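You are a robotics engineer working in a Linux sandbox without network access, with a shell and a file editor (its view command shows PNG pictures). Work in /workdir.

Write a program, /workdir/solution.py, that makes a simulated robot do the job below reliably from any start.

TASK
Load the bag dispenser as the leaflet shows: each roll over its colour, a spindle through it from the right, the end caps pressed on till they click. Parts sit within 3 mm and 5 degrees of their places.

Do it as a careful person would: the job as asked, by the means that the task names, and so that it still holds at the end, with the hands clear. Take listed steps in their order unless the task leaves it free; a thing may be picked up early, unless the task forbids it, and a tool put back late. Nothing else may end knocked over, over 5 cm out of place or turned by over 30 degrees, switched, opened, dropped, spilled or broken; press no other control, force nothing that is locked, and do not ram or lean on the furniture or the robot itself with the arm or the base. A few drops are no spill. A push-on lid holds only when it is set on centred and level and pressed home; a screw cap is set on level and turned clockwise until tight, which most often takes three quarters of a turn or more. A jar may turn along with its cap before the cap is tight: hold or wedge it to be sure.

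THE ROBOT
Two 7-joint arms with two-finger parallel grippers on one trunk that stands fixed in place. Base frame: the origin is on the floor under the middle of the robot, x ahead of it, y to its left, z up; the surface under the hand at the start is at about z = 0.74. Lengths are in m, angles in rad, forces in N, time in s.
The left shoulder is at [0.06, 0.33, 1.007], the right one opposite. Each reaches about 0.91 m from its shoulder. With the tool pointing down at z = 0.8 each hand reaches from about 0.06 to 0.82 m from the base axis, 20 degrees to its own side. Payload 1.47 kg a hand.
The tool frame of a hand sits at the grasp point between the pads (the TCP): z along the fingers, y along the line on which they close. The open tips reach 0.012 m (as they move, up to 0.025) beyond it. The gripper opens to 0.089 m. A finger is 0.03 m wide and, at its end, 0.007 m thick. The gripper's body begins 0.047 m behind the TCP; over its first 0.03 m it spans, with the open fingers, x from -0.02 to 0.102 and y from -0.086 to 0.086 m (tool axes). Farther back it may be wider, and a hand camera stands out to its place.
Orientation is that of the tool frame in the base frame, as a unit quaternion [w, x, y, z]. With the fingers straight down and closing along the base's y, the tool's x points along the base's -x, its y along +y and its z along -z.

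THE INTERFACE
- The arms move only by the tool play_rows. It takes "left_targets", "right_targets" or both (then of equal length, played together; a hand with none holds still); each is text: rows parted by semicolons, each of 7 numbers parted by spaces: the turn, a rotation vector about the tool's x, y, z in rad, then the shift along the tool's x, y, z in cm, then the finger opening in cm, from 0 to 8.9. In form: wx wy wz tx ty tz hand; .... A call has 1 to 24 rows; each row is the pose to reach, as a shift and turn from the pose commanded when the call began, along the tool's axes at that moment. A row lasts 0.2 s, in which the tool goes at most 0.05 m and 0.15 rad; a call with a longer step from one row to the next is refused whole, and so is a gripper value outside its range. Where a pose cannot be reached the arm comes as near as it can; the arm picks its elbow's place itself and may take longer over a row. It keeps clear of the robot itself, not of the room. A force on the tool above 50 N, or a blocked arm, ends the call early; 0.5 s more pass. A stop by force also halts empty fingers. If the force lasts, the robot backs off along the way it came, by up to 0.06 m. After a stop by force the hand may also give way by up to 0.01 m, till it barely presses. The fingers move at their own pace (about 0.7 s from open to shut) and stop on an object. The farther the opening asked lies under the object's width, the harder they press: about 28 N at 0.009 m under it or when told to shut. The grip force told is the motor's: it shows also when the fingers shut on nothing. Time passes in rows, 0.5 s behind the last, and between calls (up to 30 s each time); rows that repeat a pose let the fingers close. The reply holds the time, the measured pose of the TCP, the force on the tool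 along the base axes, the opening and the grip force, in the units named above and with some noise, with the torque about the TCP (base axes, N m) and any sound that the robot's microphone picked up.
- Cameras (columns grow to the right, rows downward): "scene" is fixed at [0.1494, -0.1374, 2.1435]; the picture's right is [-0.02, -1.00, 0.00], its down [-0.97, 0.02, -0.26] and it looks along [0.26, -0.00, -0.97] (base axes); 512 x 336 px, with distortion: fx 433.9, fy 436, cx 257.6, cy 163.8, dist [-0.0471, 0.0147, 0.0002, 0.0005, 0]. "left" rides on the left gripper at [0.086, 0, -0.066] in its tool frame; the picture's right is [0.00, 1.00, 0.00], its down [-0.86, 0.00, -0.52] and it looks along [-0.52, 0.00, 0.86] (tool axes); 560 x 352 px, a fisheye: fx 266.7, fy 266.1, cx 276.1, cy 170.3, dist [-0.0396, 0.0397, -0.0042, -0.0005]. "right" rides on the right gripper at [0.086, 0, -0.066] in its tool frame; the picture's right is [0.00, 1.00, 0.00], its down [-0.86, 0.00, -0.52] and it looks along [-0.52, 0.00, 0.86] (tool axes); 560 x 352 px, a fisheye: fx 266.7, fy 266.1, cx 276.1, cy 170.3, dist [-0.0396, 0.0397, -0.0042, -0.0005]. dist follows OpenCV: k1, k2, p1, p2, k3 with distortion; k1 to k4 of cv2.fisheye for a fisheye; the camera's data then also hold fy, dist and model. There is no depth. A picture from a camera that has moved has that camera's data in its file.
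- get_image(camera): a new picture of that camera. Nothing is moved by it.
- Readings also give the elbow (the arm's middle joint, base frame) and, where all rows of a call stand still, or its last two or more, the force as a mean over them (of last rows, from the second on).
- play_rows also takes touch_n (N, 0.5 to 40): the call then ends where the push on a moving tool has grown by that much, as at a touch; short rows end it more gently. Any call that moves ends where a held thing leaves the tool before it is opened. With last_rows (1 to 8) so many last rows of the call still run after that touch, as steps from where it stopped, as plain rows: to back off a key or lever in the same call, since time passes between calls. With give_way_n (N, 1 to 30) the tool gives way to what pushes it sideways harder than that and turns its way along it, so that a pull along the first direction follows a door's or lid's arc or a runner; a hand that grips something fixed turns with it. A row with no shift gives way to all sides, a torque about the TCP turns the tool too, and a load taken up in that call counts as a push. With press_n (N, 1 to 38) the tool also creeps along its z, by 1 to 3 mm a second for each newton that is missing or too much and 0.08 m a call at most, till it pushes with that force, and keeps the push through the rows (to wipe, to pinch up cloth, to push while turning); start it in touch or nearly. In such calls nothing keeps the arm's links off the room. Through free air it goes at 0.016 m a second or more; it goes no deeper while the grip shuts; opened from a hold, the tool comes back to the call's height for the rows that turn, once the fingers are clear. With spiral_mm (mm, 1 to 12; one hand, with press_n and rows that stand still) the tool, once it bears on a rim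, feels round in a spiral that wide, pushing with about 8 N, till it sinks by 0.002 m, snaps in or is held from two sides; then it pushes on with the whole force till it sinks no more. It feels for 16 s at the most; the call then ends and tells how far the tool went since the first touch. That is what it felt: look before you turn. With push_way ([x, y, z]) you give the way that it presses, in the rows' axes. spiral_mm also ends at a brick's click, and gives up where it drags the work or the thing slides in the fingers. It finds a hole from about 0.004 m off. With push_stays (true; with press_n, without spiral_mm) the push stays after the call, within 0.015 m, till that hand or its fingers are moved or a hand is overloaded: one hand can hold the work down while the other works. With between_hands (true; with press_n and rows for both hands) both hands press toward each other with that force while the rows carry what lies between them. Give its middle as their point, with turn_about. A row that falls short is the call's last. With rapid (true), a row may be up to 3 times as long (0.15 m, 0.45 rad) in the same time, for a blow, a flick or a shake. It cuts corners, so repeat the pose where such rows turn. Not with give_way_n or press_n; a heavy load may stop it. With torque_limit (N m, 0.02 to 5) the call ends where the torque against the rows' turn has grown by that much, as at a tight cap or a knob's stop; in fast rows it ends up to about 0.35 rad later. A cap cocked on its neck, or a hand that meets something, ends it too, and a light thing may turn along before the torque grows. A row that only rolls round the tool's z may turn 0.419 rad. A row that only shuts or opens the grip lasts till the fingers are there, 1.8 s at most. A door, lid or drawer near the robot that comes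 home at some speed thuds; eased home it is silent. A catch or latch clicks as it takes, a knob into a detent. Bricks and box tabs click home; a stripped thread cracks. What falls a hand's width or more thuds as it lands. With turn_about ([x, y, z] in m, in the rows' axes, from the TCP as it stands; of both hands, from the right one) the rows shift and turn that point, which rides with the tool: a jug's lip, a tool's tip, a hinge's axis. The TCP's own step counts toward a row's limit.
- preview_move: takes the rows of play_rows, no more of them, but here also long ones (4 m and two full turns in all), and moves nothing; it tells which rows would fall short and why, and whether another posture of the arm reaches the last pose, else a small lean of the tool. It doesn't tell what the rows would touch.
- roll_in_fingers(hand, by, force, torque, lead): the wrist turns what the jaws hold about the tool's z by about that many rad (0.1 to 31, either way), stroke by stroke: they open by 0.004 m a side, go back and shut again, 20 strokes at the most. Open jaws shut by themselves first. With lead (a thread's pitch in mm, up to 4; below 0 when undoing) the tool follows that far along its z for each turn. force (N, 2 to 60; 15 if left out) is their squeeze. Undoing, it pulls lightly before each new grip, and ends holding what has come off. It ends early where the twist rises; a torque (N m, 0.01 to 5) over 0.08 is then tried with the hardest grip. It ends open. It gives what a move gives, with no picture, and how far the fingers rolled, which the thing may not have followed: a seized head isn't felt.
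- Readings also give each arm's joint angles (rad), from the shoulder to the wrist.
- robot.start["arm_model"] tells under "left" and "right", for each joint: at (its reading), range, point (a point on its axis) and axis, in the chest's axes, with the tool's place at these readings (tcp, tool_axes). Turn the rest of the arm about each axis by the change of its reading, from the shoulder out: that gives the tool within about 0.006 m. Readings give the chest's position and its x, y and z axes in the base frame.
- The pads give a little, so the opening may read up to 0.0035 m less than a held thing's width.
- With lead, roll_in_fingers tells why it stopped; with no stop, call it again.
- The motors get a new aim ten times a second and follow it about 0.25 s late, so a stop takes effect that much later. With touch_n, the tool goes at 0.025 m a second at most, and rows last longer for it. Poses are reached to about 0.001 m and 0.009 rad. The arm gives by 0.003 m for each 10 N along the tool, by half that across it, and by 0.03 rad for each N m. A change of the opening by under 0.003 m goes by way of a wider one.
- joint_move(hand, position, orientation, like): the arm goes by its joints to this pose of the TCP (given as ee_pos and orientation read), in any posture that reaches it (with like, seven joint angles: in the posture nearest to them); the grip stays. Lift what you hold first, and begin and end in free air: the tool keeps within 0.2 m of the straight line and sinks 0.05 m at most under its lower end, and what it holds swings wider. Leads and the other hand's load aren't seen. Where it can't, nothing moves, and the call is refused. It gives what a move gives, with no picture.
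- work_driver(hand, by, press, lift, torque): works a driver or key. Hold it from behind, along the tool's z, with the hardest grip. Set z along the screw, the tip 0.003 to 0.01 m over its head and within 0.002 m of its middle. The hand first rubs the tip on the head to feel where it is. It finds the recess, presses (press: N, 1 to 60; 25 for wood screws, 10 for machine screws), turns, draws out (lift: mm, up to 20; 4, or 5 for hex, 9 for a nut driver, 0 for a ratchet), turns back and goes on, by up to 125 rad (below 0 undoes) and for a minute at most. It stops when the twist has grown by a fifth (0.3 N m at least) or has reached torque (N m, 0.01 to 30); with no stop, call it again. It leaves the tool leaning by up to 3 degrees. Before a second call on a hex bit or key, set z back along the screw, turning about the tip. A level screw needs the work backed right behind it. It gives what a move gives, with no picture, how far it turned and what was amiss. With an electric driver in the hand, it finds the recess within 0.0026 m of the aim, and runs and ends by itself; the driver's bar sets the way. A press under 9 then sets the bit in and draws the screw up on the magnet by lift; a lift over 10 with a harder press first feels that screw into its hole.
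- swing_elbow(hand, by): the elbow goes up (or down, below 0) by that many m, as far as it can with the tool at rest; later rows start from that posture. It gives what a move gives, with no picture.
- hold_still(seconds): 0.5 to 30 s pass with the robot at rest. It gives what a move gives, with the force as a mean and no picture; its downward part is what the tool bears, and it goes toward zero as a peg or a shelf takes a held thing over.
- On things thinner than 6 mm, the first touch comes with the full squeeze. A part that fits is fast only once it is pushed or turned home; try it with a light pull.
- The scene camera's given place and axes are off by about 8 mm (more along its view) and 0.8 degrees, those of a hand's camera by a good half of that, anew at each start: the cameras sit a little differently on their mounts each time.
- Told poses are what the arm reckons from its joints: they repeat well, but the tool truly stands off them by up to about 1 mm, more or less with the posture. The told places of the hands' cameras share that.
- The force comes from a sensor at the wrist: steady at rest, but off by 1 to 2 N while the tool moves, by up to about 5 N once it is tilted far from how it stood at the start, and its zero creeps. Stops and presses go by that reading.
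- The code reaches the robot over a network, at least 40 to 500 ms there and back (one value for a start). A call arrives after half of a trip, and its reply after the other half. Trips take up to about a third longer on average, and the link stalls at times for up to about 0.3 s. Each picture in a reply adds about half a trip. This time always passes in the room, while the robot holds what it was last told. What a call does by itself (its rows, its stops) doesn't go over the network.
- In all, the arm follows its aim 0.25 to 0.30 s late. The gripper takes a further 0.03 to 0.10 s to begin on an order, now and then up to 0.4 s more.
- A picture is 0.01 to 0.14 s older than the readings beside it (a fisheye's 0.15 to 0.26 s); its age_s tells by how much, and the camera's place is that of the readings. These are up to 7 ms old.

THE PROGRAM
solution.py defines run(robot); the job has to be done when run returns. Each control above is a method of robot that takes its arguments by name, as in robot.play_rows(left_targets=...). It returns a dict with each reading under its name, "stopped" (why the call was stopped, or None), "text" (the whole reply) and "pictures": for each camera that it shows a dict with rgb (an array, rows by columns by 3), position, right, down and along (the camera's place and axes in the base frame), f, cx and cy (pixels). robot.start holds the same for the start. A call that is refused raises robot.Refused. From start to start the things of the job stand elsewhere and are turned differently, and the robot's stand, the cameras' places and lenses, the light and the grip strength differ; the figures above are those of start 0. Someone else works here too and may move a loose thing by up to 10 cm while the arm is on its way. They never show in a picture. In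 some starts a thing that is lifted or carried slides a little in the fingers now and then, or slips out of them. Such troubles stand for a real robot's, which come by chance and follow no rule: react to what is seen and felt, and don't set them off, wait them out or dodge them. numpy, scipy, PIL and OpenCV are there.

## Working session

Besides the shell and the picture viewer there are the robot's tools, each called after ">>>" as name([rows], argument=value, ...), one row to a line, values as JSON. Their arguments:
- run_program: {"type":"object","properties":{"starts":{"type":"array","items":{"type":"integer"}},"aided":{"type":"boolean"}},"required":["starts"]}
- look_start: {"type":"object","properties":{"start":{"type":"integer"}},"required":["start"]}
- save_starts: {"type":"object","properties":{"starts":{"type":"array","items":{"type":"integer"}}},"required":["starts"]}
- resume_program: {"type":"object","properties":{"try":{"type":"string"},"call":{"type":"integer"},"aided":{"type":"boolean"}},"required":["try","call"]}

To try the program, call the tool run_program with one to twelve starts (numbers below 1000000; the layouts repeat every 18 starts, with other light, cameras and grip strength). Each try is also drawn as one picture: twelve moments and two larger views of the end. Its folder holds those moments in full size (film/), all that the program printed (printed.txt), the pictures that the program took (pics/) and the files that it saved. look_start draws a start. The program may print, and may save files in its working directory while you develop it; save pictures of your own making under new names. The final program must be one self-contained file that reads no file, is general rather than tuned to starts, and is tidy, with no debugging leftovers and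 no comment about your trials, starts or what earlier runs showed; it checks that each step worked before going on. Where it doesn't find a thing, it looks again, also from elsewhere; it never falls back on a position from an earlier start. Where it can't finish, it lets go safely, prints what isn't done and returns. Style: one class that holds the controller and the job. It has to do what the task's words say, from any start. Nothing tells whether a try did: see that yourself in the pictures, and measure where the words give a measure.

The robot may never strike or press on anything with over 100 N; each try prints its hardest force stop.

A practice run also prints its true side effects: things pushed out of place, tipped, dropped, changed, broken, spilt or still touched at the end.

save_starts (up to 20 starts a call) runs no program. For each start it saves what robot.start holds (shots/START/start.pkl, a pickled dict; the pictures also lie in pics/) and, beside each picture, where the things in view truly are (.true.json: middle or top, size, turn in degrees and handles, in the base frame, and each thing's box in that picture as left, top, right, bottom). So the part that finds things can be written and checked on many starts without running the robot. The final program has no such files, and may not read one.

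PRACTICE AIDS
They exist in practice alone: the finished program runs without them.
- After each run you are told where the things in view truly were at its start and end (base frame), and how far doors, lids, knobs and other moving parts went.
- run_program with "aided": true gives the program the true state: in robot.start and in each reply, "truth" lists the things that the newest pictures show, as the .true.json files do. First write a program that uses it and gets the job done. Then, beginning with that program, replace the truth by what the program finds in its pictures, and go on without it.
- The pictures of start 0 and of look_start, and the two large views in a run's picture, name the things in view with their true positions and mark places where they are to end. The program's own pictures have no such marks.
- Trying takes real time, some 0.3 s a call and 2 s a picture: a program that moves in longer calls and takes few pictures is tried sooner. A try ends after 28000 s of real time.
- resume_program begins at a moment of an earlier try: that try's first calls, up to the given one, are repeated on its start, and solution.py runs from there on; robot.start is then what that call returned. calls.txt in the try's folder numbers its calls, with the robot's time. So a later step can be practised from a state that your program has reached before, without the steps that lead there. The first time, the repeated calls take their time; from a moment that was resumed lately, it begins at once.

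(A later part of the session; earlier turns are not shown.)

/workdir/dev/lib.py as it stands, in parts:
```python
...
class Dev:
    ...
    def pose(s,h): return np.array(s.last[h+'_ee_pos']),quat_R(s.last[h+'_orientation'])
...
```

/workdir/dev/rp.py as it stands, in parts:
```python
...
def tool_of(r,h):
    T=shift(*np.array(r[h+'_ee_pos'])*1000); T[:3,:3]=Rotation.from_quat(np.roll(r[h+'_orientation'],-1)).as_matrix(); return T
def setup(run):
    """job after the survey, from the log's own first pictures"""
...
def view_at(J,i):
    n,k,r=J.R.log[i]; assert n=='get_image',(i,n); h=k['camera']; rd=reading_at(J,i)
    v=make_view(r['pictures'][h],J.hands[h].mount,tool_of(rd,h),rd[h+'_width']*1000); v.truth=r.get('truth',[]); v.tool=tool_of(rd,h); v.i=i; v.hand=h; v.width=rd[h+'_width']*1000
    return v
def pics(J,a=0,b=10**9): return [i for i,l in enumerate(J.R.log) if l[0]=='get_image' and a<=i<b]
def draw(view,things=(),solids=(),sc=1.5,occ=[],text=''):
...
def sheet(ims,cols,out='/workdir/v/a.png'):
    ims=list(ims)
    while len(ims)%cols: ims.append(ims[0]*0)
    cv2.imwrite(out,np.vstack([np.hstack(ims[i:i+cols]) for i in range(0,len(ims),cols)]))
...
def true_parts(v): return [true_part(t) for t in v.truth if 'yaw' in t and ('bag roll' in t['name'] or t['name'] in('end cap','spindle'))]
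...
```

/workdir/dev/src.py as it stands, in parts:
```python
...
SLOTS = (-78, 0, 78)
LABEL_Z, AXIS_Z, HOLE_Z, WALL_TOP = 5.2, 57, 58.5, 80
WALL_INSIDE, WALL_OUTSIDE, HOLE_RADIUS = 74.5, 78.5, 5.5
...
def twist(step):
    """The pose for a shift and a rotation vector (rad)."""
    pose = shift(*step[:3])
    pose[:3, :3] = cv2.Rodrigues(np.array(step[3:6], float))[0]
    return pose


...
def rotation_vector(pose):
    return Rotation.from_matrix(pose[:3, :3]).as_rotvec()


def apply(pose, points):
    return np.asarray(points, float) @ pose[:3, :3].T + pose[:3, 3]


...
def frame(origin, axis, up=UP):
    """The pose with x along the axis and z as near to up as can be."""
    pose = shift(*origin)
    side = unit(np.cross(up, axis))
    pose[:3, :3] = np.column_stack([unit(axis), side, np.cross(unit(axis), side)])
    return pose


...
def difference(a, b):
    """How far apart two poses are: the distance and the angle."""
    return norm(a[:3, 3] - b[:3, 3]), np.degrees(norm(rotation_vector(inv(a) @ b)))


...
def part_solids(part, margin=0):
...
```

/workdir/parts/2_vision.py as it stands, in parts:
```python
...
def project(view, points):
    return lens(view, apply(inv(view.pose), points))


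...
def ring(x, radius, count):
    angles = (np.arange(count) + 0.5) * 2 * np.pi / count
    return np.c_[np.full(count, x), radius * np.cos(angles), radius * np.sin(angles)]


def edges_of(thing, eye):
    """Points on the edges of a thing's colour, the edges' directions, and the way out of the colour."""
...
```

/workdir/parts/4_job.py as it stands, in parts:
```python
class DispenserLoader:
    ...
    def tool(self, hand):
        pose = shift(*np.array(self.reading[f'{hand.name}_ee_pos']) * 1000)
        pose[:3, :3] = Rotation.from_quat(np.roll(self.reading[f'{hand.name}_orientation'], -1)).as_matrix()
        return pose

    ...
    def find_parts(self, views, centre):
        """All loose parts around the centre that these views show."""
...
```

```bash
cd /workdir; sed -n 1,130p runs/008_start19/printed.txt | cut -c1-200
```

```text
  [1-14] calibrate ['right'] [559.1 -73.4 739.9] -0.05 mount [-3.3  1.4 -2.6] [ 0.1 -0.1 -0.4] (0.3s)
  [14-27] calibrate ['left'] [559.  -76.  739.8] 0.05 mount [ 2.8  3.3 -4.3] [-0.2  0.3 -0.4] (0.3s)
  [29-33] inspect ['roll', 'blue'] [486.3 234.6 769.9] axis [-22.8  97.4  -0.1] q 1.00 | err [-0.7 -1.4  0.9] yaw 0.2 tilt 90 (1.7s)
  [33-33] best_grasp ['left', 'roll'] cost 0.5 grip [0.  0.  7.4] axis [-100.    0.    0.] z [   0.    -0.1 -100. ] y [-97.4 -22.8   0. ] (0.1s)
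  [33-39] take ['left', 'roll']  (0.1s)
  [40-41] measure_held ['left'] grip [0.5 0.8 6.8] axis [-179.    -0.4    0.2] | err [-1.2 -1.2  2.2] yaw 1.9 tilt 90 (1.2s)
  [43-44] advance ['left', 4] 2.57 (0.0s)
  [49-49] seat_error ['left', 'roll', 78] [-0.2  2.6  0.2] (0.1s)
  [49-49] best_grasp ['left', 'roll'] cost 0.9 grip [0.  0.  7.4] axis [-98.5   0.   17.4] z [  0.  -17.4 -98.5] y [100.    0.1   0. ] (0.1s)
  [49-56] take ['left', 'roll']  (0.1s)
  [56-57] measure_held ['left'] grip [ 1.6 -0.6  6. ] axis [-176.3   -0.6   30.7] | err [-0.9 -0.3  1.6] yaw 0.1 tilt 90 (1.2s)
  [58-59] advance ['left', 2] 1.86 (0.0s)
  [49-62] centre_roll ['left', 78]  (1.4s)
  [64-64] seat_error ['left', 'roll', 78] [ 1.4 -0.1  0.1] (0.1s)
  [27-64] load ['roll', 78] True (5.6s)
  [66-70] inspect ['roll', 'black'] [410.1 217.  770.1] axis [-22.8  97.4   0.9] q 0.92 | err [-0.9 -1.   1.1] yaw 0.2 tilt 90 (1.6s)
  [70-70] best_grasp ['left', 'roll'] cost 0.0 grip [0.  0.  7.4] axis [-100.    0.    0.] z [  -0.2    0.9 -100. ] y [-97.4 -22.8   0. ] (0.0s)
  [70-77] take ['left', 'roll']  (0.1s)
Trying again: the left hand did not get there: out of reach.
  [83-84] advance ['left', 1] 14.48 (0.0s)
  [78-87] set_down ['left']  (0.3s)
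  [89-93] inspect ['roll', 'black'] [308.8 114.4 765. ] axis [ -0.1 100.    0.6] q 0.99 | err [-1.2 -1.6  1. ] yaw 0.1 tilt 90 (1.4s)
  [93-93] best_grasp ['left', 'roll'] cost 0.0 grip [0.  0.  7.4] axis [-100.    0.    0.] z [  -0.     0.6 -100. ] y [-100.    -0.1    0. ] (0.0s)
  [93-100] take ['left', 'roll']  (0.1s)
  [101-102] measure_held ['left'] grip [0.3 1.  6.7] axis [-179.    -0.7    1. ] | err [-1.3 -0.9  1.9] yaw -59.1 tilt 91 (1.2s)
  [104-105] advance ['left', 4] 2.2 (0.0s)
  [110-110] seat_error ['left', 'roll', 0] [-0.3 -0.6  0.1] (0.1s)
  [64-110] load ['roll', 0] True (5.7s)
  [112-116] inspect ['roll', 'green'] [562.1 252.5 769.7] axis [-22.7  97.4   0.4] q 0.99 | err [-0.9 -1.5  0.7] yaw 2.1 tilt 90 (1.0s)
  [116-116] best_grasp ['left', 'roll'] cost 0.0 grip [0.  0.  7.4] axis [-100.    0.    0.] z [  -0.1    0.4 -100. ] y [-97.4 -22.7   0. ] (0.0s)
  [116-122] take ['left', 'roll']  (0.1s)
  [123-124] measure_held ['left'] grip [1.3 0.7 6.4] axis [-179.    -0.1   -0.6] | err [-1.2 -1.9  1.8] yaw -23.0 tilt 90 (1.1s)
  [126-127] advance ['left', 4] 2.3 (0.0s)
  [132-132] seat_error ['left', 'roll', -78] [-0.9  0.9  0.1] (0.1s)
  [110-132] load ['roll', -78] True (2.8s)
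  [135-139] inspect ['spindle', 'orange'] [ 507.4 -423.2  762.1] axis [-20.5  97.9  -1.7] q 1.00 | err [-1.   2.5 -0.4] yaw -0.2 tilt 90 (2.6s)
  [139-139] best_grasp ['right', 'spindle'] cost 4.7 grip [-10.   0.  22.] axis [-94.    0.   34.2] z [-36.   25.8 -89.6] y [-92.9 -18.9  31.9] (0.6s)
  [139-145] take ['right', 'spindle']  (0.1s)
  [146-147] measure_held ['right'] grip [-8.4 -0.3 21.8] axis [-168.2    0.    61.2] | err [-1.1  1.7  0. ] yaw -7.2 tilt 89 (0.2s)
  [149-152] aim_spindle ['right'] grip [-8.4 -0.3 21.8] axis [-169.2   -0.7   58.4] | err [-0.8  1.3  2.1] yaw -1.4 tilt 90 (0.2s)
  [154-155] advance ['right'] 148.43 (0.0s)
  [155-156] advance ['right', -24] 24.23 (0.0s)
  [158-159] advance ['right', 3] 11.53 (0.0s)
  [159-160] advance ['right', -24] 23.93 (0.0s)
  [162-163] advance ['right', 3] 12.53 (0.0s)
  [163-164] advance ['right', -24] 22.33 (0.0s)
  [166-167] advance ['right', 3] 14.63 (0.0s)
  [167-168] advance ['right', -24] 23.53 (0.0s)
  [170-171] advance ['right', 3] 16.04 (0.0s)
  [171-172] advance ['right', -24] 24.04 (0.0s)
  [174-175] advance ['right', 3] 16.23 (0.0s)
  [175-176] advance ['right', -24] 22.03 (0.0s)
  [176-177] advance ['right'] 178.73 (0.0s)
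  [177-178] measure_held ['right'] grip [-8.4 -0.3 21.8] axis [-169.1   -3.7   58.4] | err [-0.3  1.5  0.3] yaw -21.5 tilt 89 (0.2s)
  [180-183] aim_spindle ['right'] grip [-8.4 -0.3 21.8] axis [-170.    -2.7   56. ] | err [-0.4  1.5  1.8] yaw 13.2 tilt 91 (0.2s)
  [185-186] advance ['right'] 167.78 (0.0s)
  [186-187] advance ['right'] 176.88 (0.0s)
  [189-190] advance ['right'] 167.79 (0.0s)
  [190-191] advance ['right'] 176.19 (0.0s)
  [193-194] advance ['right'] 148.08 (0.0s)
  [194-195] advance ['right', -24] 24.98 (0.0s)
  [196-197] advance ['right', 3] 1.48 (0.0s)
  [202-202] seat_error ['right', 'spindle', -78] [-1.4  0.4  0. ] (0.1s)
  [132-202] load ['spindle', -78] True (4.7s)
  [204-208] inspect ['spindle', 'orange'] [ 565.  -411.8  761.6] axis [-23.   97.1  -7. ] q 0.94 | err [-2.4  1.2 -5.3] yaw 1.3 tilt 90 (1.7s)
  [208-208] best_grasp ['right', 'spindle'] cost 4.0 grip [-10.   0.  22.] axis [-94.    0.   34.2] z [ 13.4  31.7 -93.9] y [-94.6 -24.  -21.6] (0.6s)
  [208-214] take ['right', 'spindle']  (0.1s)
  [215-216] measure_held ['right'] grip [-10.4   0.   22. ] axis [-168.2    0.    61.2] | err [-0.6  2.5 -3.5] yaw 63.4 tilt 87 (0.1s)
  [218-224] aim_spindle ['right'] grip [-10.4  -0.   22. ] axis [-171.6    0.2   51. ] | err [-1.1  3.2  1.7] yaw -34.5 tilt 91 (0.4s)
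  [225-226] advance ['right'] 148.03 (0.0s)
  [226-227] advance ['right', -24] 23.63 (0.0s)
  [227-228] advance ['right', 3] -0.47 (0.0s)
  [233-233] seat_error ['right', 'spindle', 0] [-1.7 -0.  -0. ] (0.1s)
  [202-233] load ['spindle', 0] True (3.5s)
  [235-239] inspect ['spindle', 'orange'] [ 449.2 -436.8  764.7] axis [-24.   96.8  -7.8] q 0.94 | err [-2.   2.  -2.9] yaw 0.9 tilt 90 (1.2s)
  [239-239] best_grasp ['right', 'spindle'] cost 3.9 grip [-10.   0.  22.] axis [-94.    0.   34.2] z [-30.   20.4 -93.2] y [-94.3 -21.3  25.7] (0.5s)
  [239-244] take ['right', 'spindle']  (0.1s)
  [245-246] measure_held ['right'] grip [-9.9  0.  22.6] axis [-168.2    0.    61.2] | err [ 0.8  0.3 -3.1] yaw -53.9 tilt 86 (0.1s)
  [248-257] aim_spindle ['right'] grip [-9.9 -0.  22.6] axis [-172.3    2.2   48.5] | err [-1.4 -0.1  3.2] yaw 3.9 tilt 90 (0.7s)
  [259-260] advance ['right'] 148.52 (0.0s)
  [260-261] advance ['right', -24] 24.92 (0.0s)
  [263-264] advance ['right', 3] 17.12 (0.0s)
  [264-265] advance ['right', -24] 23.92 (0.0s)
  [266-267] advance ['right', 3] 17.2 (0.0s)
  [267-268] advance ['right', -24] 23.2 (0.0s)
  [270-271] advance ['right', 3] 17.34 (0.0s)
  [271-272] advance ['right', -24] 23.24 (0.0s)
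  [274-275] advance ['right', 3] 24.63 (0.0s)
  [275-276] advance ['right', -24] 24.63 (0.0s)
  [278-279] advance ['right', 3] 17.22 (0.0s)
  [279-280] advance ['right', -24] 24.22 (0.0s)
  [280-281] advance ['right'] 176.42 (0.0s)
  [281-282] measure_held ['right'] grip [-9.9 -0.  22.6] axis [-172.3   -0.8   48.5] | err [-0.5 -0.3  2.1] yaw -29.0 tilt 88 (0.1s)
  [284-290] aim_spindle ['right'] grip [-9.9 -0.  22.6] axis [-173.1   -0.1   45.6] | err [-0.7  0.3  2.6] yaw 18.8 tilt 91 (0.4s)
  [292-293] advance ['right'] 148.44 (0.0s)
  [293-294] advance ['right', -24] 24.44 (0.0s)
  [296-297] advance ['right', 3] 17.44 (0.0s)
  [297-298] advance ['right', -24] 23.34 (0.0s)
  [299-300] advance ['right', 3] 17.22 (0.0s)
  [300-301] advance ['right', -24] 22.42 (0.0s)
  [303-304] advance ['right', 3] 17.17 (0.0s)
  [304-305] advance ['right', -24] 23.17 (0.0s)
  [307-308] advance ['right', 3] 17.04 (0.0s)
  [308-309] advance ['right', -24] 23.54 (0.0s)
  [311-312] advance ['right', 3] 17.34 (0.0s)
  [312-313] advance ['right', -24] 22.34 (0.0s)
  [313-314] advance ['right'] 178.24 (0.0s)
Trying again: the spindle does not go through.
  [320-321] advance ['right', 1] 3.79 (0.0s)
  [314-324] set_down ['right']  (0.4s)
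  [326-330] inspect ['spindle', 'orange'] [ 309.5 -513.5  755.5] axis [-2.5 99.5 -9.6] q 1.00 | err [-1.7  1.6 -1.6] yaw -89.6 tilt 93 (1.4s)
  [330-330] best_grasp ['right', 'spindle'] cost 4.1 grip [-10.   0.  22.] axis [-94.    0.   34.2] z [  2.7  25.1 -96.8] y [-99.9  -2.9  -3.6] (0.3s)
  [330-335] take ['right', 'spindle']  (0.1s)
  [336-337] measure_held ['right'] grip [-9.8  0.  21.9] axis [-168.2    0.    61.2] | err [-0.4  1.3 -2.7] yaw 63.3 tilt 87 (0.2s)
  [338-344] aim_spindle ['right'] grip [-9.8 -0.  21.9] axis [-171.6    0.7   51. ] | err [-0.6  0.6  2.1] yaw -13.5 tilt 90 (0.7s)
  [346-347] advance ['right'] 166.38 (0.0s)
  [347-348] advance ['right'] 178.48 (0.0s)
  [350-351] advance ['right'] 168.39 (0.0s)
  [351-352] advance ['right'] 176.09 (0.0s)
  [354-355] advance ['right'] 168.18 (0.0s)
  [355-356] advance ['right'] 175.78 (0.0s)
  [358-359] advance ['right'] 149.28 (0.0s)
  [359-360] advance ['right', -24] 23.68 (0.0s)
  [361-362] advance ['right', 3] 1.48 (0.0s)
  [367-367] seat_error ['right', 'spindle', 78] [-1.5  0.8  0. ] (0.2s)
  [233-367] load ['spindle', 78] True (7.3s)
  [370-377] inspect ['cap', 'orange'] [538.5  91.5 753.3] axis [ 38.9 -92.1   3. ] q 1.00 | err [-0.5 -1.5  0.3] yaw 1.9 tilt 90 (4.7s)
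  [377-377] best_grasp ['left', 'cap'] cost 0.7 grip [10.  0. 18.] axis [100.   0.   0.] z [  3.   -2.  -99.9] y [-92.1 -39.   -2. ] (0.4s)
  [377-384] take ['left', 'cap']  (0.2s)
  [385-388] back_spindle [-78]  (0.0s)
```

View /workdir/runs/008_start19/film.png

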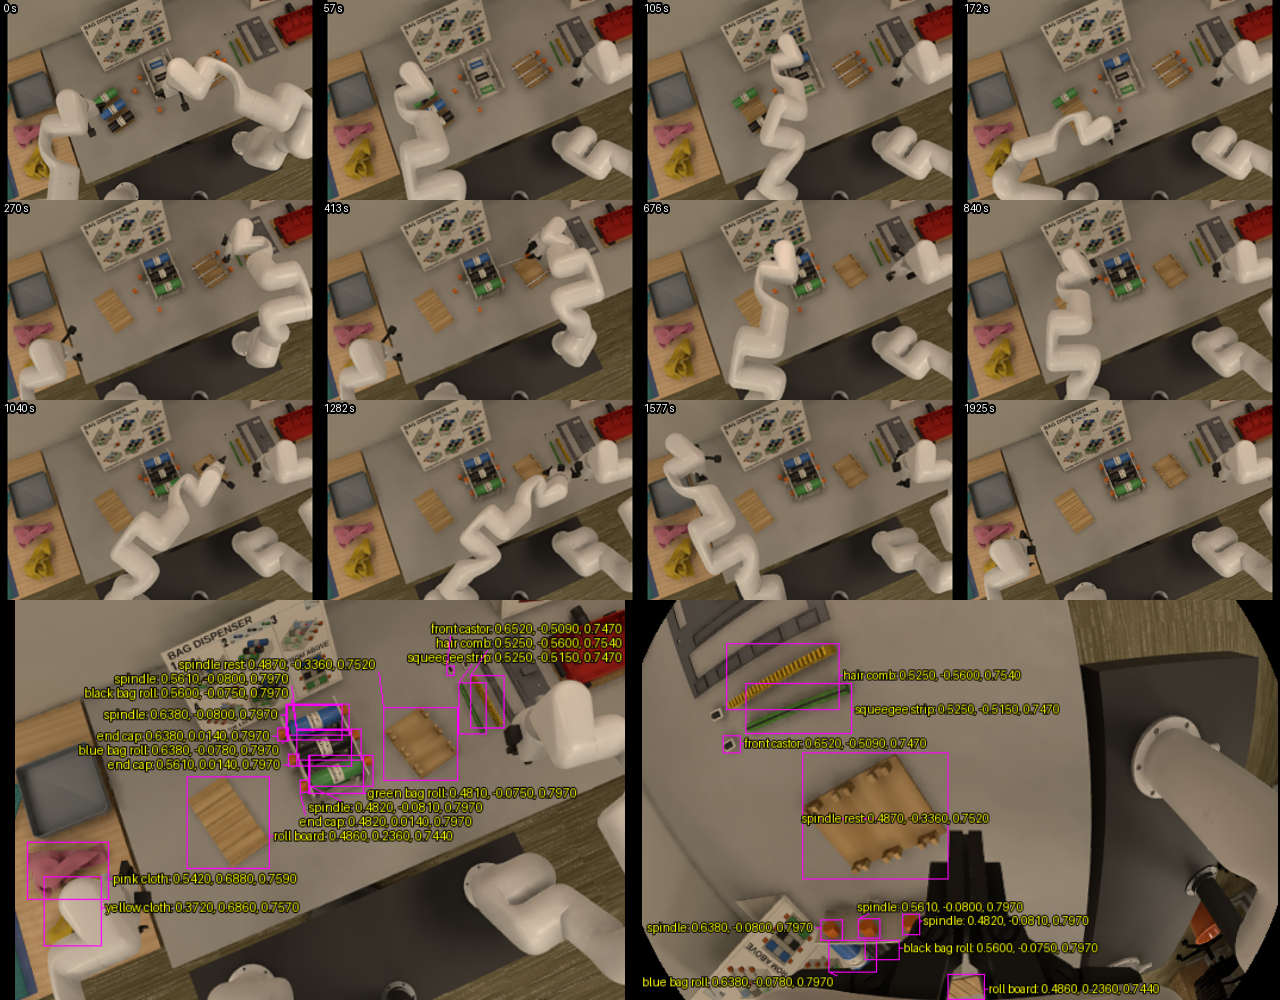

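```bash
cd /workdir/dev; cat > t7.py <<'E'
from rp import *
J=setup('008'); L=J.R.log
for i,(n,k,r) in enumerate(L):
    if n=='play_rows' and not isinstance(r,str) and r['stopped'] and 'changed by' not in r['stopped']: print(i,r['stopped'])
def row(i,h='right'):
    n,k,r=L[i]
    if n!='play_rows': print(i,n); return
    T=tool_of(r,h); t=[ (np.array(t['centre'])*1000,t['yaw'],t['tilt']) for t in r.get('truth',[]) if t['name']=='spindle' and t['centre'][2]>.78]
    print(i,T[:3,3],T[:3,2]*100,T[:3,0]*100,'F',r[h+'_ft_force'],'M',r[h+'_wrist_torque'],r[h+'_width'],'T' if r['stopped'] else '',t[-1:] if 0 else [x for x in t if abs(x[0][0]-T[0,3])<20])
for i in list(range(148,178))+list(range(190,198))+list(range(256,281)): row(i)
E
python t7.py | sed 's/array//g'
```

```text
534 stopped in row 10 (right hand): the force on the tool passed its limit at 55 N (the readings are from after the stop) (hand on the other arm); the commanded pose is now the measured one
148 [ 481.  -354.1  815.9] [  0.04  34.67 -93.8 ] [  0.58 -93.8  -34.67] F [0.1, 0.2, 0.0] M [-0.09, 0.03, -0.01] 0.0262  [(([ 482., -255.,  798.]), -169.0, 89)]
149 [ 480.7 -353.8  816.9] [  0.35  32.89 -94.43] [ -0.37 -94.43 -32.89] F [-0.3, 0.0, 0.2] M [-0.08, -0.02, 0.0] 0.0262  [(([ 483., -255.,  797.]), 179.0, 90)]
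150 [ 480.4 -354.4  815.6] [ -0.35  33.03 -94.39] [ -0.49 -94.39 -33.02] F [-0.1, 0.3, 0.1] M [-0.11, 0.0, 0.0] 0.0262  [(([ 482., -256.,  796.]), -179.0, 90)]
151 get_image
152 [ 480.5 -353.3  816.4] [  0.21  32.63 -94.53] [  0.47 -94.53 -32.63] F [-0.1, 0.1, 0.3] M [-0.1, 0.01, -0.01] 0.0262  [(([ 481., -255.,  796.]), 179.0, 90)]
153 [ 481.1 -354.4  816.2] [  0.21  32.63 -94.53] [  0.47 -94.53 -32.63] F [-0.4, 0.3, 0.0] M [-0.1, -0.03, -0.03] 0.0262  [(([ 482., -256.,  796.]), 179.0, 90)]
154 [ 480.3 -325.9  816.4] [ -0.63  33.16 -94.34] [  0.32 -94.34 -33.16] F [-0.2, 0.5, 0.4] M [-0.09, -0.01, -0.01] 0.0262  [(([ 481., -227.,  797.]), -177.0, 90)]
155 [ 481.5 -201.7  816.7] [  0.07  32.5  -94.57] [  0.44 -94.57 -32.5 ] F [0.2, -0.8, 2.8] M [0.03, -0.02, -0.02] 0.0262  [(([ 483., -103.,  798.]), -175.0, 89)]
156 [ 480.7 -201.2  816.7] [  0.12  32.5  -94.57] [  0.16 -94.57 -32.5 ] F [0.9, -0.4, 3.0] M [0.06, 0.01, -0.03] 0.0262  [(([ 483., -103.,  798.]), -174.0, 89)]
157 [ 480.7 -201.1  816.2] [  0.09  32.52 -94.56] [  0.3  -94.56 -32.52] F [-0.5, -0.6, 4.3] M [0.1, -0.03, -0.01] 0.0262  [(([ 482., -103.,  798.]), -166.0, 89)]
158 [ 480.6 -189.   816.7] [  0.07  32.5  -94.57] [  0.44 -94.57 -32.5 ] F [0.0, 1.1, 3.5] M [-0.07, -0.03, -0.05] 0.0262 T [(([482., -91., 798.]), -173.0, 89)]
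159 [ 480.9 -201.4  816.4] [ -0.74  33.31 -94.29] [  0.16 -94.29 -33.31] F [1.0, 1.3, 4.1] M [0.14, -0.02, -0.06] 0.0262  [(([ 482., -103.,  798.]), -165.0, 89)]
160 [ 480.2 -202.5  815.8] [  0.58  33.99 -94.04] [ -0.04 -94.05 -33.99] F [0.1, 1.1, 5.1] M [0.08, -0.05, -0.05] 0.0262  [(([ 482., -104.,  798.]), -162.0, 89)]
161 [ 481.2 -202.4  815.9] [ -0.77  33.86 -94.09] [  0.3  -94.09 -33.86] F [-0.4, -0.1, 3.8] M [0.05, -0.01, 0.0] 0.0262  [(([ 482., -104.,  798.]), -159.0, 89)]
162 [ 481.2 -190.3  816.8] [ -0.16  34.38 -93.9 ] [  0.11 -93.9  -34.38] F [-0.1, -0.1, 3.8] M [-0.05, 0.0, 0.0] 0.0259 T [(([482., -91., 798.]), -171.0, 89)]
163 [ 481.3 -200.1  816.2] [ -0.35  35.08 -93.64] [  0.37 -93.64 -35.08] F [-0.2, 1.9, 4.6] M [0.14, -0.02, -0.02] 0.0259  [(([ 482., -101.,  798.]), -163.0, 89)]
164 [ 480.8 -201.3  816.5] [  0.05  31.42 -94.94] [  0.58 -94.93 -31.42] F [0.5, 1.6, 4.8] M [0.16, -0.05, -0.04] 0.0259  [(([ 481., -103.,  798.]), -155.0, 89)]
165 [ 480.6 -201.6  816.6] [  0.44  30.33 -95.29] [ -0.07 -95.29 -30.33] F [-0.3, 1.3, 5.0] M [0.18, -0.02, -0.01] 0.0259  [(([ 482., -104.,  798.]), -150.0, 89)]
166 [ 481.4 -191.8  816.6] [  0.    30.45 -95.25] [  0.   -95.25 -30.45] F [0.4, 1.0, 4.5] M [0.1, 0.01, -0.01] 0.0259 T [(([482., -94., 798.]), -152.0, 89)]
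167 [ 480.8 -200.7  816.2] [ -0.32  31.29 -94.98] [  0.23 -94.98 -31.29] F [3.0, 1.7, 4.3] M [0.08, 0.0, -0.17] 0.0259  [(([ 481., -102.,  798.]), -139.0, 89)]
168 [ 480.1 -201.8  815.5] [  0.91  32.76 -94.48] [ -1.14 -94.47 -32.76] F [1.7, 2.0, 3.8] M [0.05, -0.02, -0.09] 0.0259  [(([ 482., -103.,  799.]), -132.0, 88)]
169 [ 480.3 -201.9  815.8] [ -0.16  32.24 -94.66] [ -1.6  -94.65 -32.23] F [0.3, 0.7, 2.1] M [-0.08, -0.04, -0.05] 0.0259  [(([ 482., -103.,  799.]), -124.0, 88)]
170 [ 480.5 -193.5  816.1] [ -0.17  31.97 -94.75] [ -1.6  -94.74 -31.96] F [-0.1, 0.0, 1.2] M [-0.15, -0.03, -0.03] 0.0259 T [(([483., -95., 799.]), -123.0, 88)]
171 [ 480.2 -201.5  815.6] [  0.95  32.23 -94.66] [ -1.42 -94.65 -32.24] F [0.1, 0.2, 0.8] M [-0.17, 0.02, -0.02] 0.0259  [(([ 482., -103.,  799.]), -133.0, 88)]
172 [ 481.8 -201.5  815.6] [ -0.07  32.89 -94.44] [  2.14 -94.41 -32.89] F [2.6, 0.3, -1.1] M [-0.26, -0.06, -0.15] 0.0259  [(([ 480., -103.,  800.]), -127.0, 88)]
173 [ 481.6 -201.6  816.7] [ -0.81  32.36 -94.62] [  1.44 -94.61 -32.37] F [3.7, 0.9, -2.2] M [-0.27, -0.13, -0.24] 0.0259  [(([ 481., -103.,  800.]), -123.0, 88)]
174 [ 481.6 -193.7  817. ] [ -0.67  32.49 -94.57] [  1.46 -94.56 -32.5 ] F [1.6, -1.2, 0.2] M [-0.13, -0.08, -0.05] 0.0259 T [(([481., -95., 800.]), -123.0, 88)]
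175 [ 481.5 -199.5  816.4] [ -0.56  33.17 -94.34] [  1.63 -94.32 -33.18] F [5.2, 2.2, -0.7] M [-0.19, -0.13, -0.31] 0.0259  [(([ 481., -101.,  801.]), -121.0, 88)]
176 [ 480.5 -356.2  814.8] [ -0.89  33.03 -94.38] [  2.72 -94.34 -33.05] F [-0.2, 0.1, -0.2] M [-0.09, 0.0, -0.02] 0.0262  [(([ 480., -258.,  797.]), -157.0, 89)]
177 get_image
190 [ 480.6 -353.   816.3] [ -0.68  29.77 -95.46] [  1.61 -95.45 -29.78] F [-0.3, 0.2, 0.0] M [-0.09, -0.03, -0.01] 0.0259  [(([ 480., -255.,  794.]), 146.0, 91)]
191 [ 481.3 -354.6  816.9] [ -0.98  33.3  -94.29] [  1.55 -94.28 -33.31] F [-0.1, 0.3, -0.1] M [-0.09, 0.01, 0.0] 0.0259  [(([ 480., -256.,  799.]), -148.0, 89)]
192 [ 480.1 -354.   815.7] [ -0.29  34.14 -93.99] [  0.81 -93.99 -34.14] F [-0.2, 0.6, -0.1] M [-0.15, 0.0, -0.01] 0.0259  [(([ 480., -256.,  798.]), -142.0, 89)]
193 [ 481.6 -325.7  815.7] [  0.14  32.92 -94.43] [  0.88 -94.42 -32.91] F [1.8, 0.4, -0.4] M [-0.09, 0.03, -0.26] 0.0259  [(([ 482., -227.,  797.]), -162.0, 89)]
194 [ 481.3 -202.6  817. ] [ -0.38  33.04 -94.38] [  1.37 -94.37 -33.05] F [4.6, -1.2, 0.0] M [-0.11, -0.11, -0.26] 0.0259  [(([ 481., -104.,  799.]), -158.0, 89)]
195 [ 481.3 -201.6  816.3] [ -0.27  33.73 -94.14] [  1.53 -94.13 -33.73] F [3.9, -0.7, 0.3] M [-0.17, -0.14, -0.25] 0.0259  [(([ 481., -103.,  799.]), -149.0, 89)]
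196 [ 481.1 -179.1  816.5] [ -0.17  33.46 -94.23] [  0.98 -94.23 -33.46] F [0.7, -0.8, 0.9] M [-0.08, -0.05, -0.04] 0.0259 T [(([481., -80., 798.]), -172.0, 90)]
197 [ 481.  -179.   816.4] [ -0.17  33.46 -94.23] [  0.98 -94.23 -33.46] F [-0.2, 0.2, 0.3] M [-0.06, -0.01, -0.01] 0.028  [(([482., -80., 797.]), -180.0, 90)]
256 get_image
257 [ 637.1 -355.6  818. ] [  0.21  26.36 -96.46] [ -1.54 -96.45 -26.36] F [-0.1, 0.1, -0.2] M [-0.06, 0.01, 0.0] 0.0259  [(([ 638., -256.,  795.]), 176.0, 90)]
258 [ 636.3 -354.3  817.5] [  0.74  27.44 -96.16] [ -1.18 -96.15 -27.45] F [-0.1, 0.2, -0.3] M [-0.08, 0.0, 0.0] 0.0259  [(([ 638., -254.,  795.]), -174.0, 90)]
259 [ 637.2 -326.7  817.4] [  0.6   27.57 -96.12] [ -1.2  -96.11 -27.58] F [-0.3, -0.1, 0.2] M [-0.01, 0.01, 0.03] 0.0259  [(([ 638., -226.,  796.]), -166.0, 89)]
260 [ 636.6 -203.1  818.7] [  0.38  26.9  -96.31] [ -0.66 -96.31 -26.9 ] F [-0.4, -2.1, 4.1] M [0.03, -0.05, -0.03] 0.0259  [(([ 638., -103.,  799.]), -155.0, 88)]
261 [ 636.4 -202.6  818.6] [  0.77  27.17 -96.24] [ -1.46 -96.23 -27.18] F [-1.0, -1.9, 5.7] M [0.04, 0.04, 0.07] 0.0259  [(([ 638., -102.,  799.]), -154.0, 88)]
262 [ 637.5 -201.4  818.4] [  0.87  27.03 -96.27] [ -1.16 -96.27 -27.04] F [-0.7, -1.3, 6.7] M [0.12, 0.04, 0.04] 0.0259  [(([ 639., -101.,  799.]), -147.0, 88)]
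263 [ 637.3 -195.3  818.6] [  0.35  26.23 -96.5 ] [ -1.52 -96.49 -26.23] F [0.1, -0.5, 1.6] M [-0.17, -0.03, -0.07] 0.0259 T [(([639., -95., 800.]), -141.0, 87)]
264 [ 637.5 -202.1  817.6] [  0.87  27.03 -96.27] [ -1.16 -96.27 -27.04] F [0.1, 0.5, 1.4] M [-0.14, 0.02, -0.01] 0.0259  [(([ 639., -102.,  800.]), -138.0, 87)]
265 [ 636.4 -202.3  817.1] [  0.74  28.55 -95.83] [ -1.18 -95.83 -28.56] F [0.3, -0.4, 1.0] M [-0.17, -0.01, -0.03] 0.0259  [(([ 638., -102.,  801.]), -130.0, 86)]
266 [ 636.5 -195.7  817.5] [  0.74  28.55 -95.83] [ -1.18 -95.83 -28.56] F [0.1, -0.8, 0.5] M [-0.15, -0.02, -0.03] 0.0259 T [(([638., -95., 802.]), -130.0, 86)]
267 [ 636.5 -201.7  816.8] [ -0.09  29.09 -95.67] [ -1.3  -95.67 -29.09] F [-0.7, 1.3, 2.2] M [-0.06, 0.0, 0.01] 0.0259  [(([ 638., -101.,  801.]), -124.0, 86)]
268 [ 637.2 -203.   818. ] [  0.43  26.07 -96.54] [ -1.08 -96.53 -26.08] F [-0.7, 0.7, 2.9] M [-0.04, 0.0, 0.01] 0.0259  [(([ 639., -103.,  800.]), -142.0, 87)]
269 [ 637.1 -202.7  818.4] [  0.32  25.39 -96.72] [ -1.38 -96.71 -25.4 ] F [-0.3, -0.2, 3.6] M [-0.06, -0.01, -0.01] 0.0259  [(([ 639., -103.,  799.]), -146.0, 88)]
270 [ 637.5 -195.2  818.7] [  0.3   25.38 -96.73] [ -1.24 -96.72 -25.38] F [-0.3, 0.2, 3.0] M [-0.02, 0.02, 0.02] 0.0259 T [(([639., -95., 800.]), -144.0, 88)]
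271 [ 636.8 -201.1  818.1] [  0.57  25.94 -96.58] [ -1.07 -96.57 -25.94] F [-0.3, 1.8, 4.9] M [0.06, -0.04, -0.03] 0.0259  [(([ 638., -101.,  800.]), -141.0, 87)]
272 [ 636.3 -201.9  817.7] [  1.06  26.48 -96.42] [ -2.57 -96.39 -26.5 ] F [-1.4, 1.6, 4.7] M [0.11, -0.04, 0.02] 0.0259  [(([ 640., -102.,  800.]), -139.0, 87)]
273 [ 636.8 -202.6  817.5] [  0.51  27.3  -96.2 ] [ -2.64 -96.16 -27.31] F [-0.6, 0.6, 4.9] M [0.1, 0.02, 0.02] 0.0259  [(([ 640., -102.,  800.]), -132.0, 86)]
274 [ 636.7 -202.8  817.7] [  0.4   26.9  -96.31] [ -2.94 -96.27 -26.9 ] F [-0.3, 0.2, 2.8] M [-0.03, -0.01, -0.02] 0.0259 T [(([ 640., -103.,  800.]), -133.0, 87)]
275 [ 636.5 -202.8  817.3] [  1.41  27.3  -96.19] [ -2.95 -96.15 -27.34] F [-1.8, -1.3, 6.1] M [0.04, -0.03, 0.04] 0.0259  [(([ 640., -103.,  800.]), -134.0, 86)]
276 [ 637.3 -202.2  817.6] [  0.54  26.9  -96.31] [  0.22 -96.31 -26.9 ] F [0.5, -0.7, 4.0] M [0.07, -0.05, -0.06] 0.0259  [(([ 638., -102.,  800.]), -135.0, 87)]
277 [ 637.1 -202.4  817.3] [ -0.24  27.58 -96.12] [  0.68 -96.12 -27.58] F [0.5, -0.1, 4.7] M [0.06, -0.04, -0.04] 0.0259  [(([ 637., -102.,  801.]), -129.0, 86)]
278 [ 637.2 -195.4  818. ] [ -0.48  26.77 -96.35] [  0.36 -96.35 -26.77] F [0.0, -0.3, 1.6] M [-0.09, 0.01, -0.03] 0.0259 T [(([637., -95., 801.]), -130.0, 87)]
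279 [ 637.  -202.4  817.3] [  0.22  26.9  -96.31] [  0.46 -96.31 -26.9 ] F [0.1, 0.8, 1.5] M [-0.15, -0.02, -0.02] 0.0259  [(([ 637., -102.,  800.]), -132.0, 86)]
280 [ 637.5 -354.6  816.6] [  0.34  27.6  -96.12] [  0.62 -96.12 -27.59] F [-0.6, 0.5, -0.3] M [-0.12, -0.06, -0.03] 0.0259  [(([ 638., -254.,  796.]), -151.0, 88)]
```

```bash
cd /workdir/dev; cat > t8.py <<'E'
from rp import *
J=setup('008'); L=J.R.log
# commanded pose tracking
for h in ('left','right'):
    C=tool_of(L[0][2],h); E=[]
    for i,(n,k,r) in enumerate(L):
        if n!='play_rows' or isinstance(r,str) or h+'_targets' not in k: continue
        row=np.array(k[h+'_targets'].split(';')[-1].split(),float)
        M=tool_of(r,h); C=C@twist(np.r_[row[3:6]*10,row[:3]])
        d=difference(C,M)
        if r['stopped'] or d[0]>4: C=M; continue
        E.append(np.r_[(M[:3,3]-C[:3,3]),np.degrees(rotation_vector(M@inv(C)))])
    E=np.array(E); print(h,len(E)); print(E[:25]); print('diff std',np.diff(E,axis=0).std(0),'std',E[:25].std(0))
print(L[151][2]['pictures']['right'].keys(), {k:L[151][2]['pictures']['right'][k] for k in('position','right','down')})
def crop(v,P,things,sc=5,w=56):
    im=draw(v,things,sc=sc); u=project(v,P); H,W=im.shape[:2]; x=int(W-u[0]*sc); y=int(H-u[1]*sc)
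    im=cv2.copyMakeBorder(im,400,400,400,400,0); return im[y+400-w*sc//2:y+400+w*sc//2,x+400-w*sc//2:x+400+w*sc//2]
ims=[]
for a,b in((136,138),(205,207),(236,238)):
    V=[view_at(J,a),view_at(J,b)]
    T=[p for p in true_parts(V[0]) if p.kind=='spindle' and p.pose[2,3]<780]
    parts=[p for p in J.find_parts(V,np.mean([t.pose[:3,3] for t in T],0)) if p.colour=='orange']
    for p in parts:
        t=min(T,key=lambda t:norm(t.pose[:3,3]-p.pose[:3,3])); print(a,p.kind,p.pose[:3,3]-t.pose[:3,3],p.pose[:3,0]*100,t.pose[:3,0]*100,round(p.misfit,2))
    for v in V: 
        im=draw(v,parts,[s for p in parts for s in part_solids(p)[1:]],sc=1.5); ims.append(im)
sheet(ims,2)
E
python t8.py
```

```text
left 320
[[-0.1  -0.9   0.3  -0.09 -0.07 -0.21]
 [-0.19 -0.39  0.12 -0.04 -0.17  0.16]
 [-0.09 -0.65 -0.17 -0.07  0.04  0.07]
 [ 0.17  0.02  0.25  0.26  0.11 -0.17]
 [ 0.45 -0.02  0.04 -0.29 -0.2  -0.34]
 [ 0.14 -0.31  0.47 -0.11  0.07 -0.19]
 [-0.   -0.24  0.08  0.05  0.05 -0.15]
 [-0.03 -0.2  -0.04 -0.04  0.12 -0.2 ]
 [-0.29 -0.42  0.45  0.12  0.1   0.1 ]
 [ 0.   -0.3  -0.48  0.08 -0.01 -0.08]
 [-0.63 -0.61  0.55  0.09 -0.24  0.08]
 [ 0.3   0.14  0.13 -0.13  0.15 -0.18]
 [ 0.41 -0.14 -0.39 -0.02 -0.16  0.03]
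 [-0.39  0.19 -0.41  0.19  0.03  0.18]
 [ 0.41  0.09 -0.01  0.19  0.03  0.18]
 [ 0.2  -0.76 -0.62  0.1   0.06  0.2 ]
 [-0.31 -0.45 -0.65 -0.04  0.07  0.24]
 [ 0.28 -0.25 -0.19 -0.19  0.09  0.29]
 [ 0.1   0.    0.   -0.   -0.   -0.  ]
 [ 0.1   0.    0.   -0.   -0.   -0.  ]
 [ 0.46  0.05  0.14 -0.   -0.   -0.  ]
 [ 0.18  0.04  0.02 -0.03 -0.1  -0.15]
 [-0.4  -0.23 -0.48 -0.32 -0.02  0.27]
 [ 0.46 -0.07  0.06 -0.22 -0.04 -0.02]
 [ 0.02  0.01 -0.78 -0.04  0.02 -0.13]]
diff std [0.6  0.53 0.64 0.18 0.17 0.16] std [0.29 0.29 0.35 0.14 0.1  0.17]
right 232
[[-0.16 -0.1   0.07  0.11 -0.03 -0.  ]
 [-0.1   0.08 -0.11  0.25 -0.12 -0.06]
 [-0.17 -0.51  0.37 -0.12 -0.28 -0.06]
 [ 0.42 -0.02 -0.04  0.19 -0.07  0.22]
 [ 0.76 -0.07  0.24 -0.1  -0.22  0.17]
 [ 0.6   0.19 -0.13 -0.02  0.02  0.07]
 [ 0.06 -0.63 -0.58 -0.02  0.02  0.1 ]
 [-0.4   0.34 -1.07  0.12  0.2   0.05]
 [ 0.2   0.25 -0.77 -0.05  0.01  0.23]
 [ 0.1   0.26 -0.23 -0.38 -0.08  0.36]
 [ 0.2   0.13 -0.67 -0.26  0.22  0.13]
 [-0.    0.15 -1.06 -0.05  0.08  0.2 ]
 [-0.11 -0.54 -0.73 -0.09 -0.14  0.31]
 [-0.15  0.13 -1.11 -0.09  0.07  0.39]
 [-0.1  -0.23 -0.75 -0.12 -0.01  0.18]
 [ 0.14 -0.11 -0.44 -0.13  0.07  0.08]
 [-0.16 -0.01  0.06 -0.    0.11  0.39]
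 [-0.34  0.13 -1.39 -0.13  0.15  0.2 ]
 [-0.37 -0.41 -1.22 -0.26  0.19  0.01]
 [ 0.   -0.25 -1.36  0.02  0.05  0.36]
 [ 0.08  0.01 -0.66 -0.13 -0.06  0.15]
 [-0.15 -0.34 -1.27 -0.19  0.22 -0.  ]
 [-0.33  0.34 -1.15 -0.21  0.01  0.05]
 [ 0.09 -0.1  -1.23 -0.22 -0.19  0.1 ]
 [-0.36 -0.03 -1.22  0.09  0.09  0.23]]
diff std [0.55 0.7  0.68 0.21 0.21 0.19] std [0.29 0.27 0.54 0.14 0.13 0.13]
dict_keys(['position', 'right', 'down', 'along', 'f', 'cx', 'cy', 'fy', 'dist', 'model', 'age_s', 'rgb']) {'position': array([ 0.48, -0.46,  0.85]), 'right': array([-1.,  0.,  0.]), 'down': array([0.01, 0.64, 0.77])}
136 spindle [-0.89  3.16  1.22] [-20.98  97.76  -1.75] [-20.79  97.81   0.  ] 0.34
136 spindle [-1.2   2.43  1.06] [-20.57  97.85  -1.75] [-20.79  97.81   0.  ] 0.38
136 spindle [-0.59  2.24  1.17] [-21.13  97.74   0.  ] [-20.79  97.81   0.  ] 0.33
205 spindle [-0.56  1.85  0.61] [-22.99  97.07  -6.97] [-20.79  97.81   0.  ] 0.39
205 spindle [-1.48  2.17  0.33] [15.17 93.82 31.11] [-20.79  97.81   0.  ] 0.68
236 spindle [-0.76  2.56  3.67] [-23.97  96.77  -7.84] [-22.5   97.44   0.  ] 0.39
```

View /workdir/v/a.png

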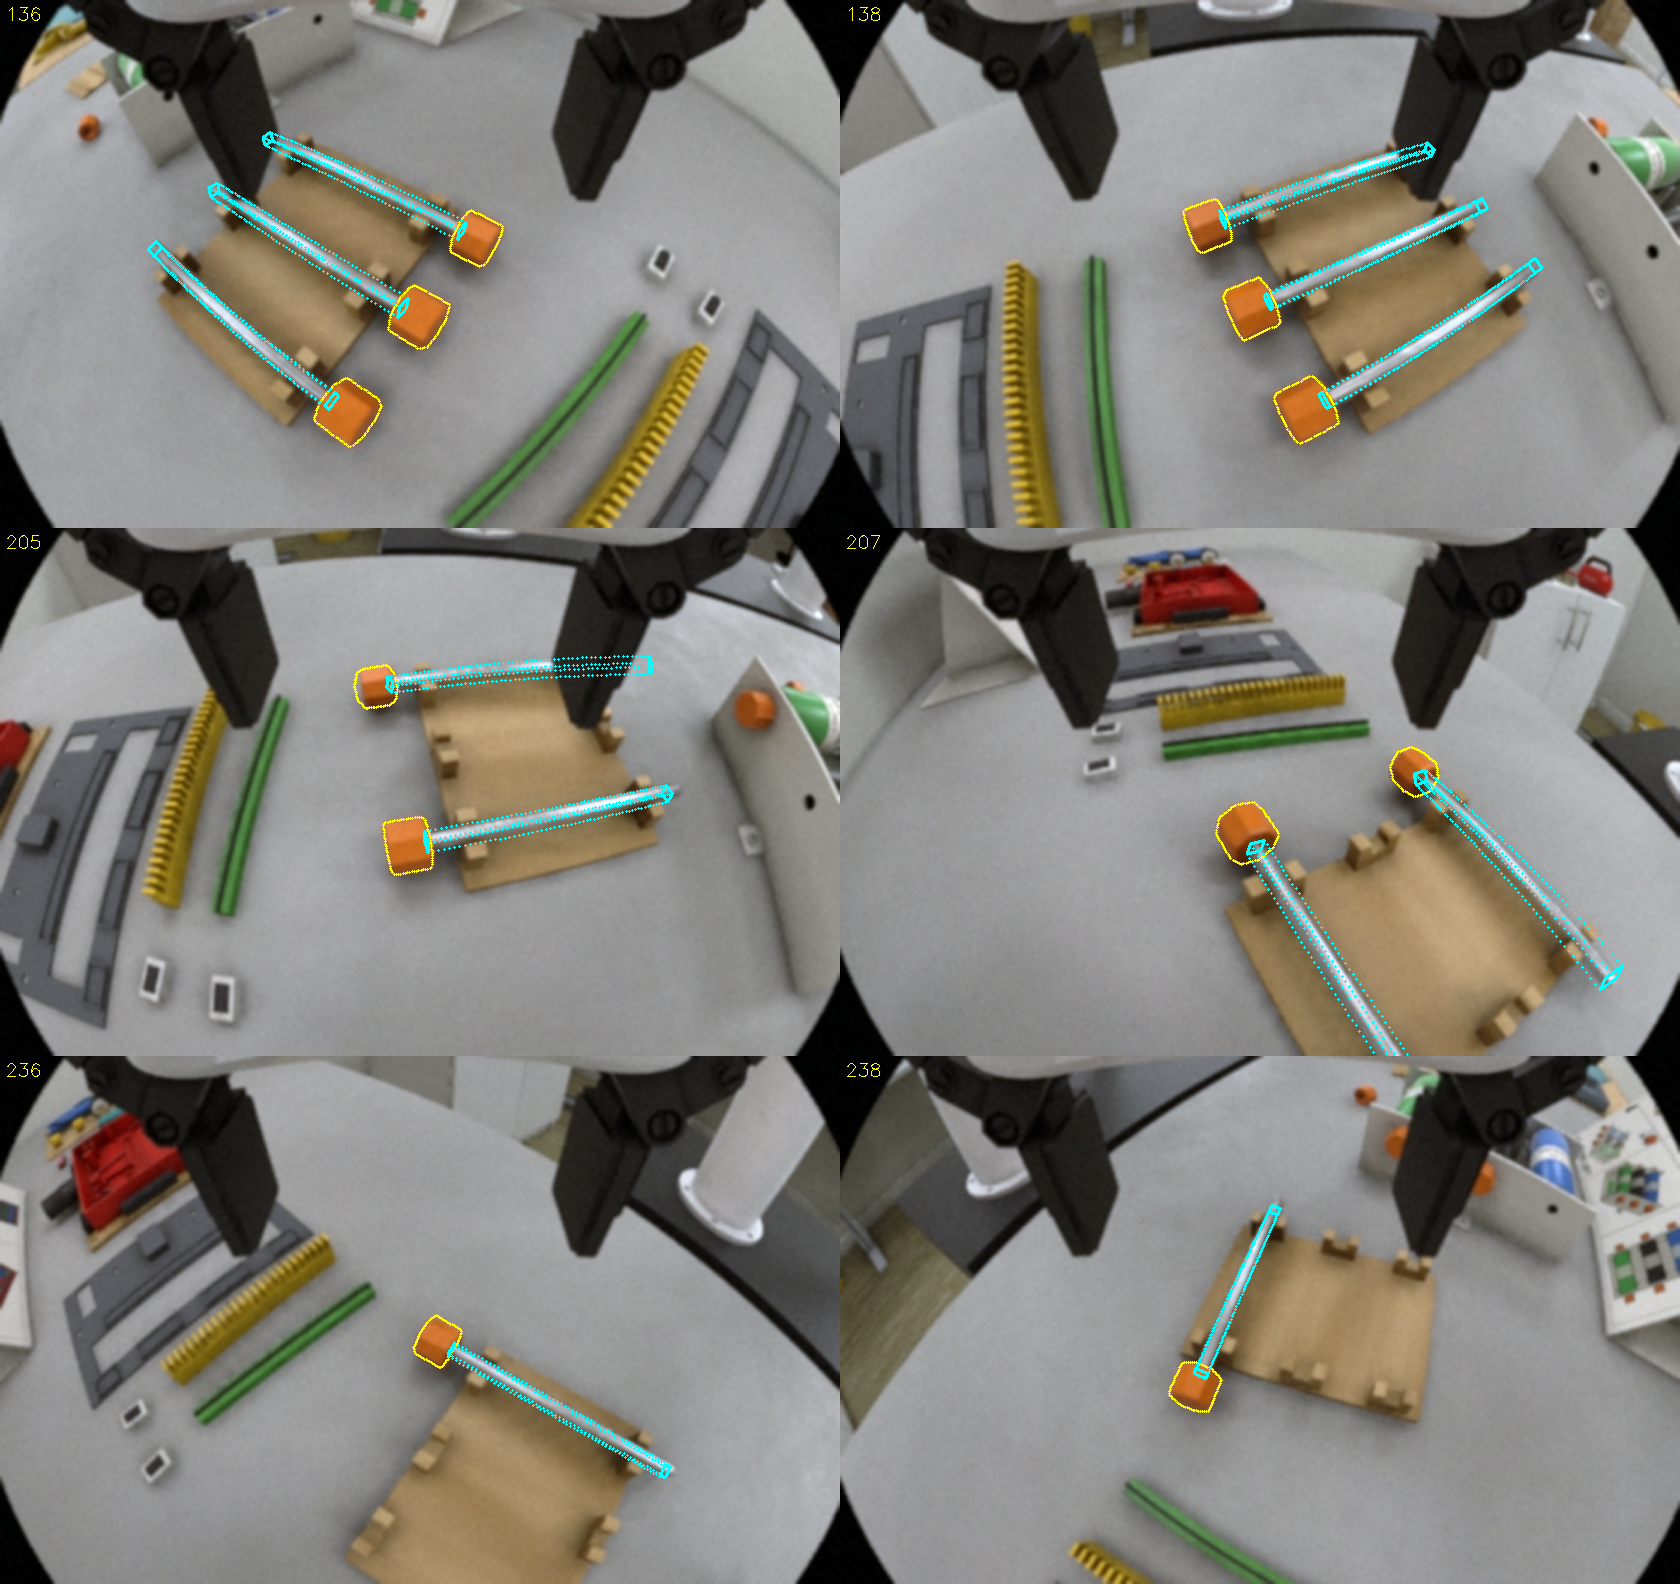

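```bash
cd /workdir/dev; cat >> rp.py <<'E'

def crop(v,P,sc=8,w=48,h=None,marks=(),gain=150,text=''):
    h=h or w; u=project(v,np.array(P,float)); M=np.array([[-sc,0,u[0]*sc+w*sc/2],[0,-sc,u[1]*sc+h*sc/2]])
    im=cv2.warpAffine(np.clip(v.rgb[...,::-1]*gain,0,255).astype(np.uint8),M,(w*sc,h*sc),flags=cv2.INTER_CUBIC)
    for pts,c in marks:
        for q in project(v,pts): cv2.circle(im,tuple(np.round(M@np.r_[q,1]).astype(int).tolist()),1,c,-1)
    cv2.putText(im,f'{v.i} {text}',(5,20),0,.55,(0,255,255),1); return im
def outline(t,v): return apply(t.pose,edges_of(t,apply(inv(t.pose),v.pose[:3,3]))[0])
E
cat > t9.py <<'E'
from rp import *
J=setup('008'); L=J.R.log; D=J.hands['right'].dispenser
ims=[]
for i in pics(J,149,152)+pics(J,180,183)+pics(J,218,224)+pics(J,248,257)+pics(J,284,290)+pics(J,338,344):
    v=view_at(J,i); slot=min(SLOTS,key=lambda s:abs(559+s-v.tool[0,3]))
    hole=frame(apply(D,(slot,-WALL_OUTSIDE,HOLE_Z)),D[:3,1])
    t=[t for t in v.truth if t['name']=='spindle' and t['centre'][2]>.78 and t['centre'][1]<-.2][0]
    ims.append(crop(v,hole[:3,3]-(0,8,0),sc=8,w=40,h=60,marks=[(apply(hole,ring(0,5.5,24)),(0,255,0))],text=f"{t['centre']} {t['tilt']}"))
sheet(ims,5)
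E
python t9.py
```

```text
(no output)
```

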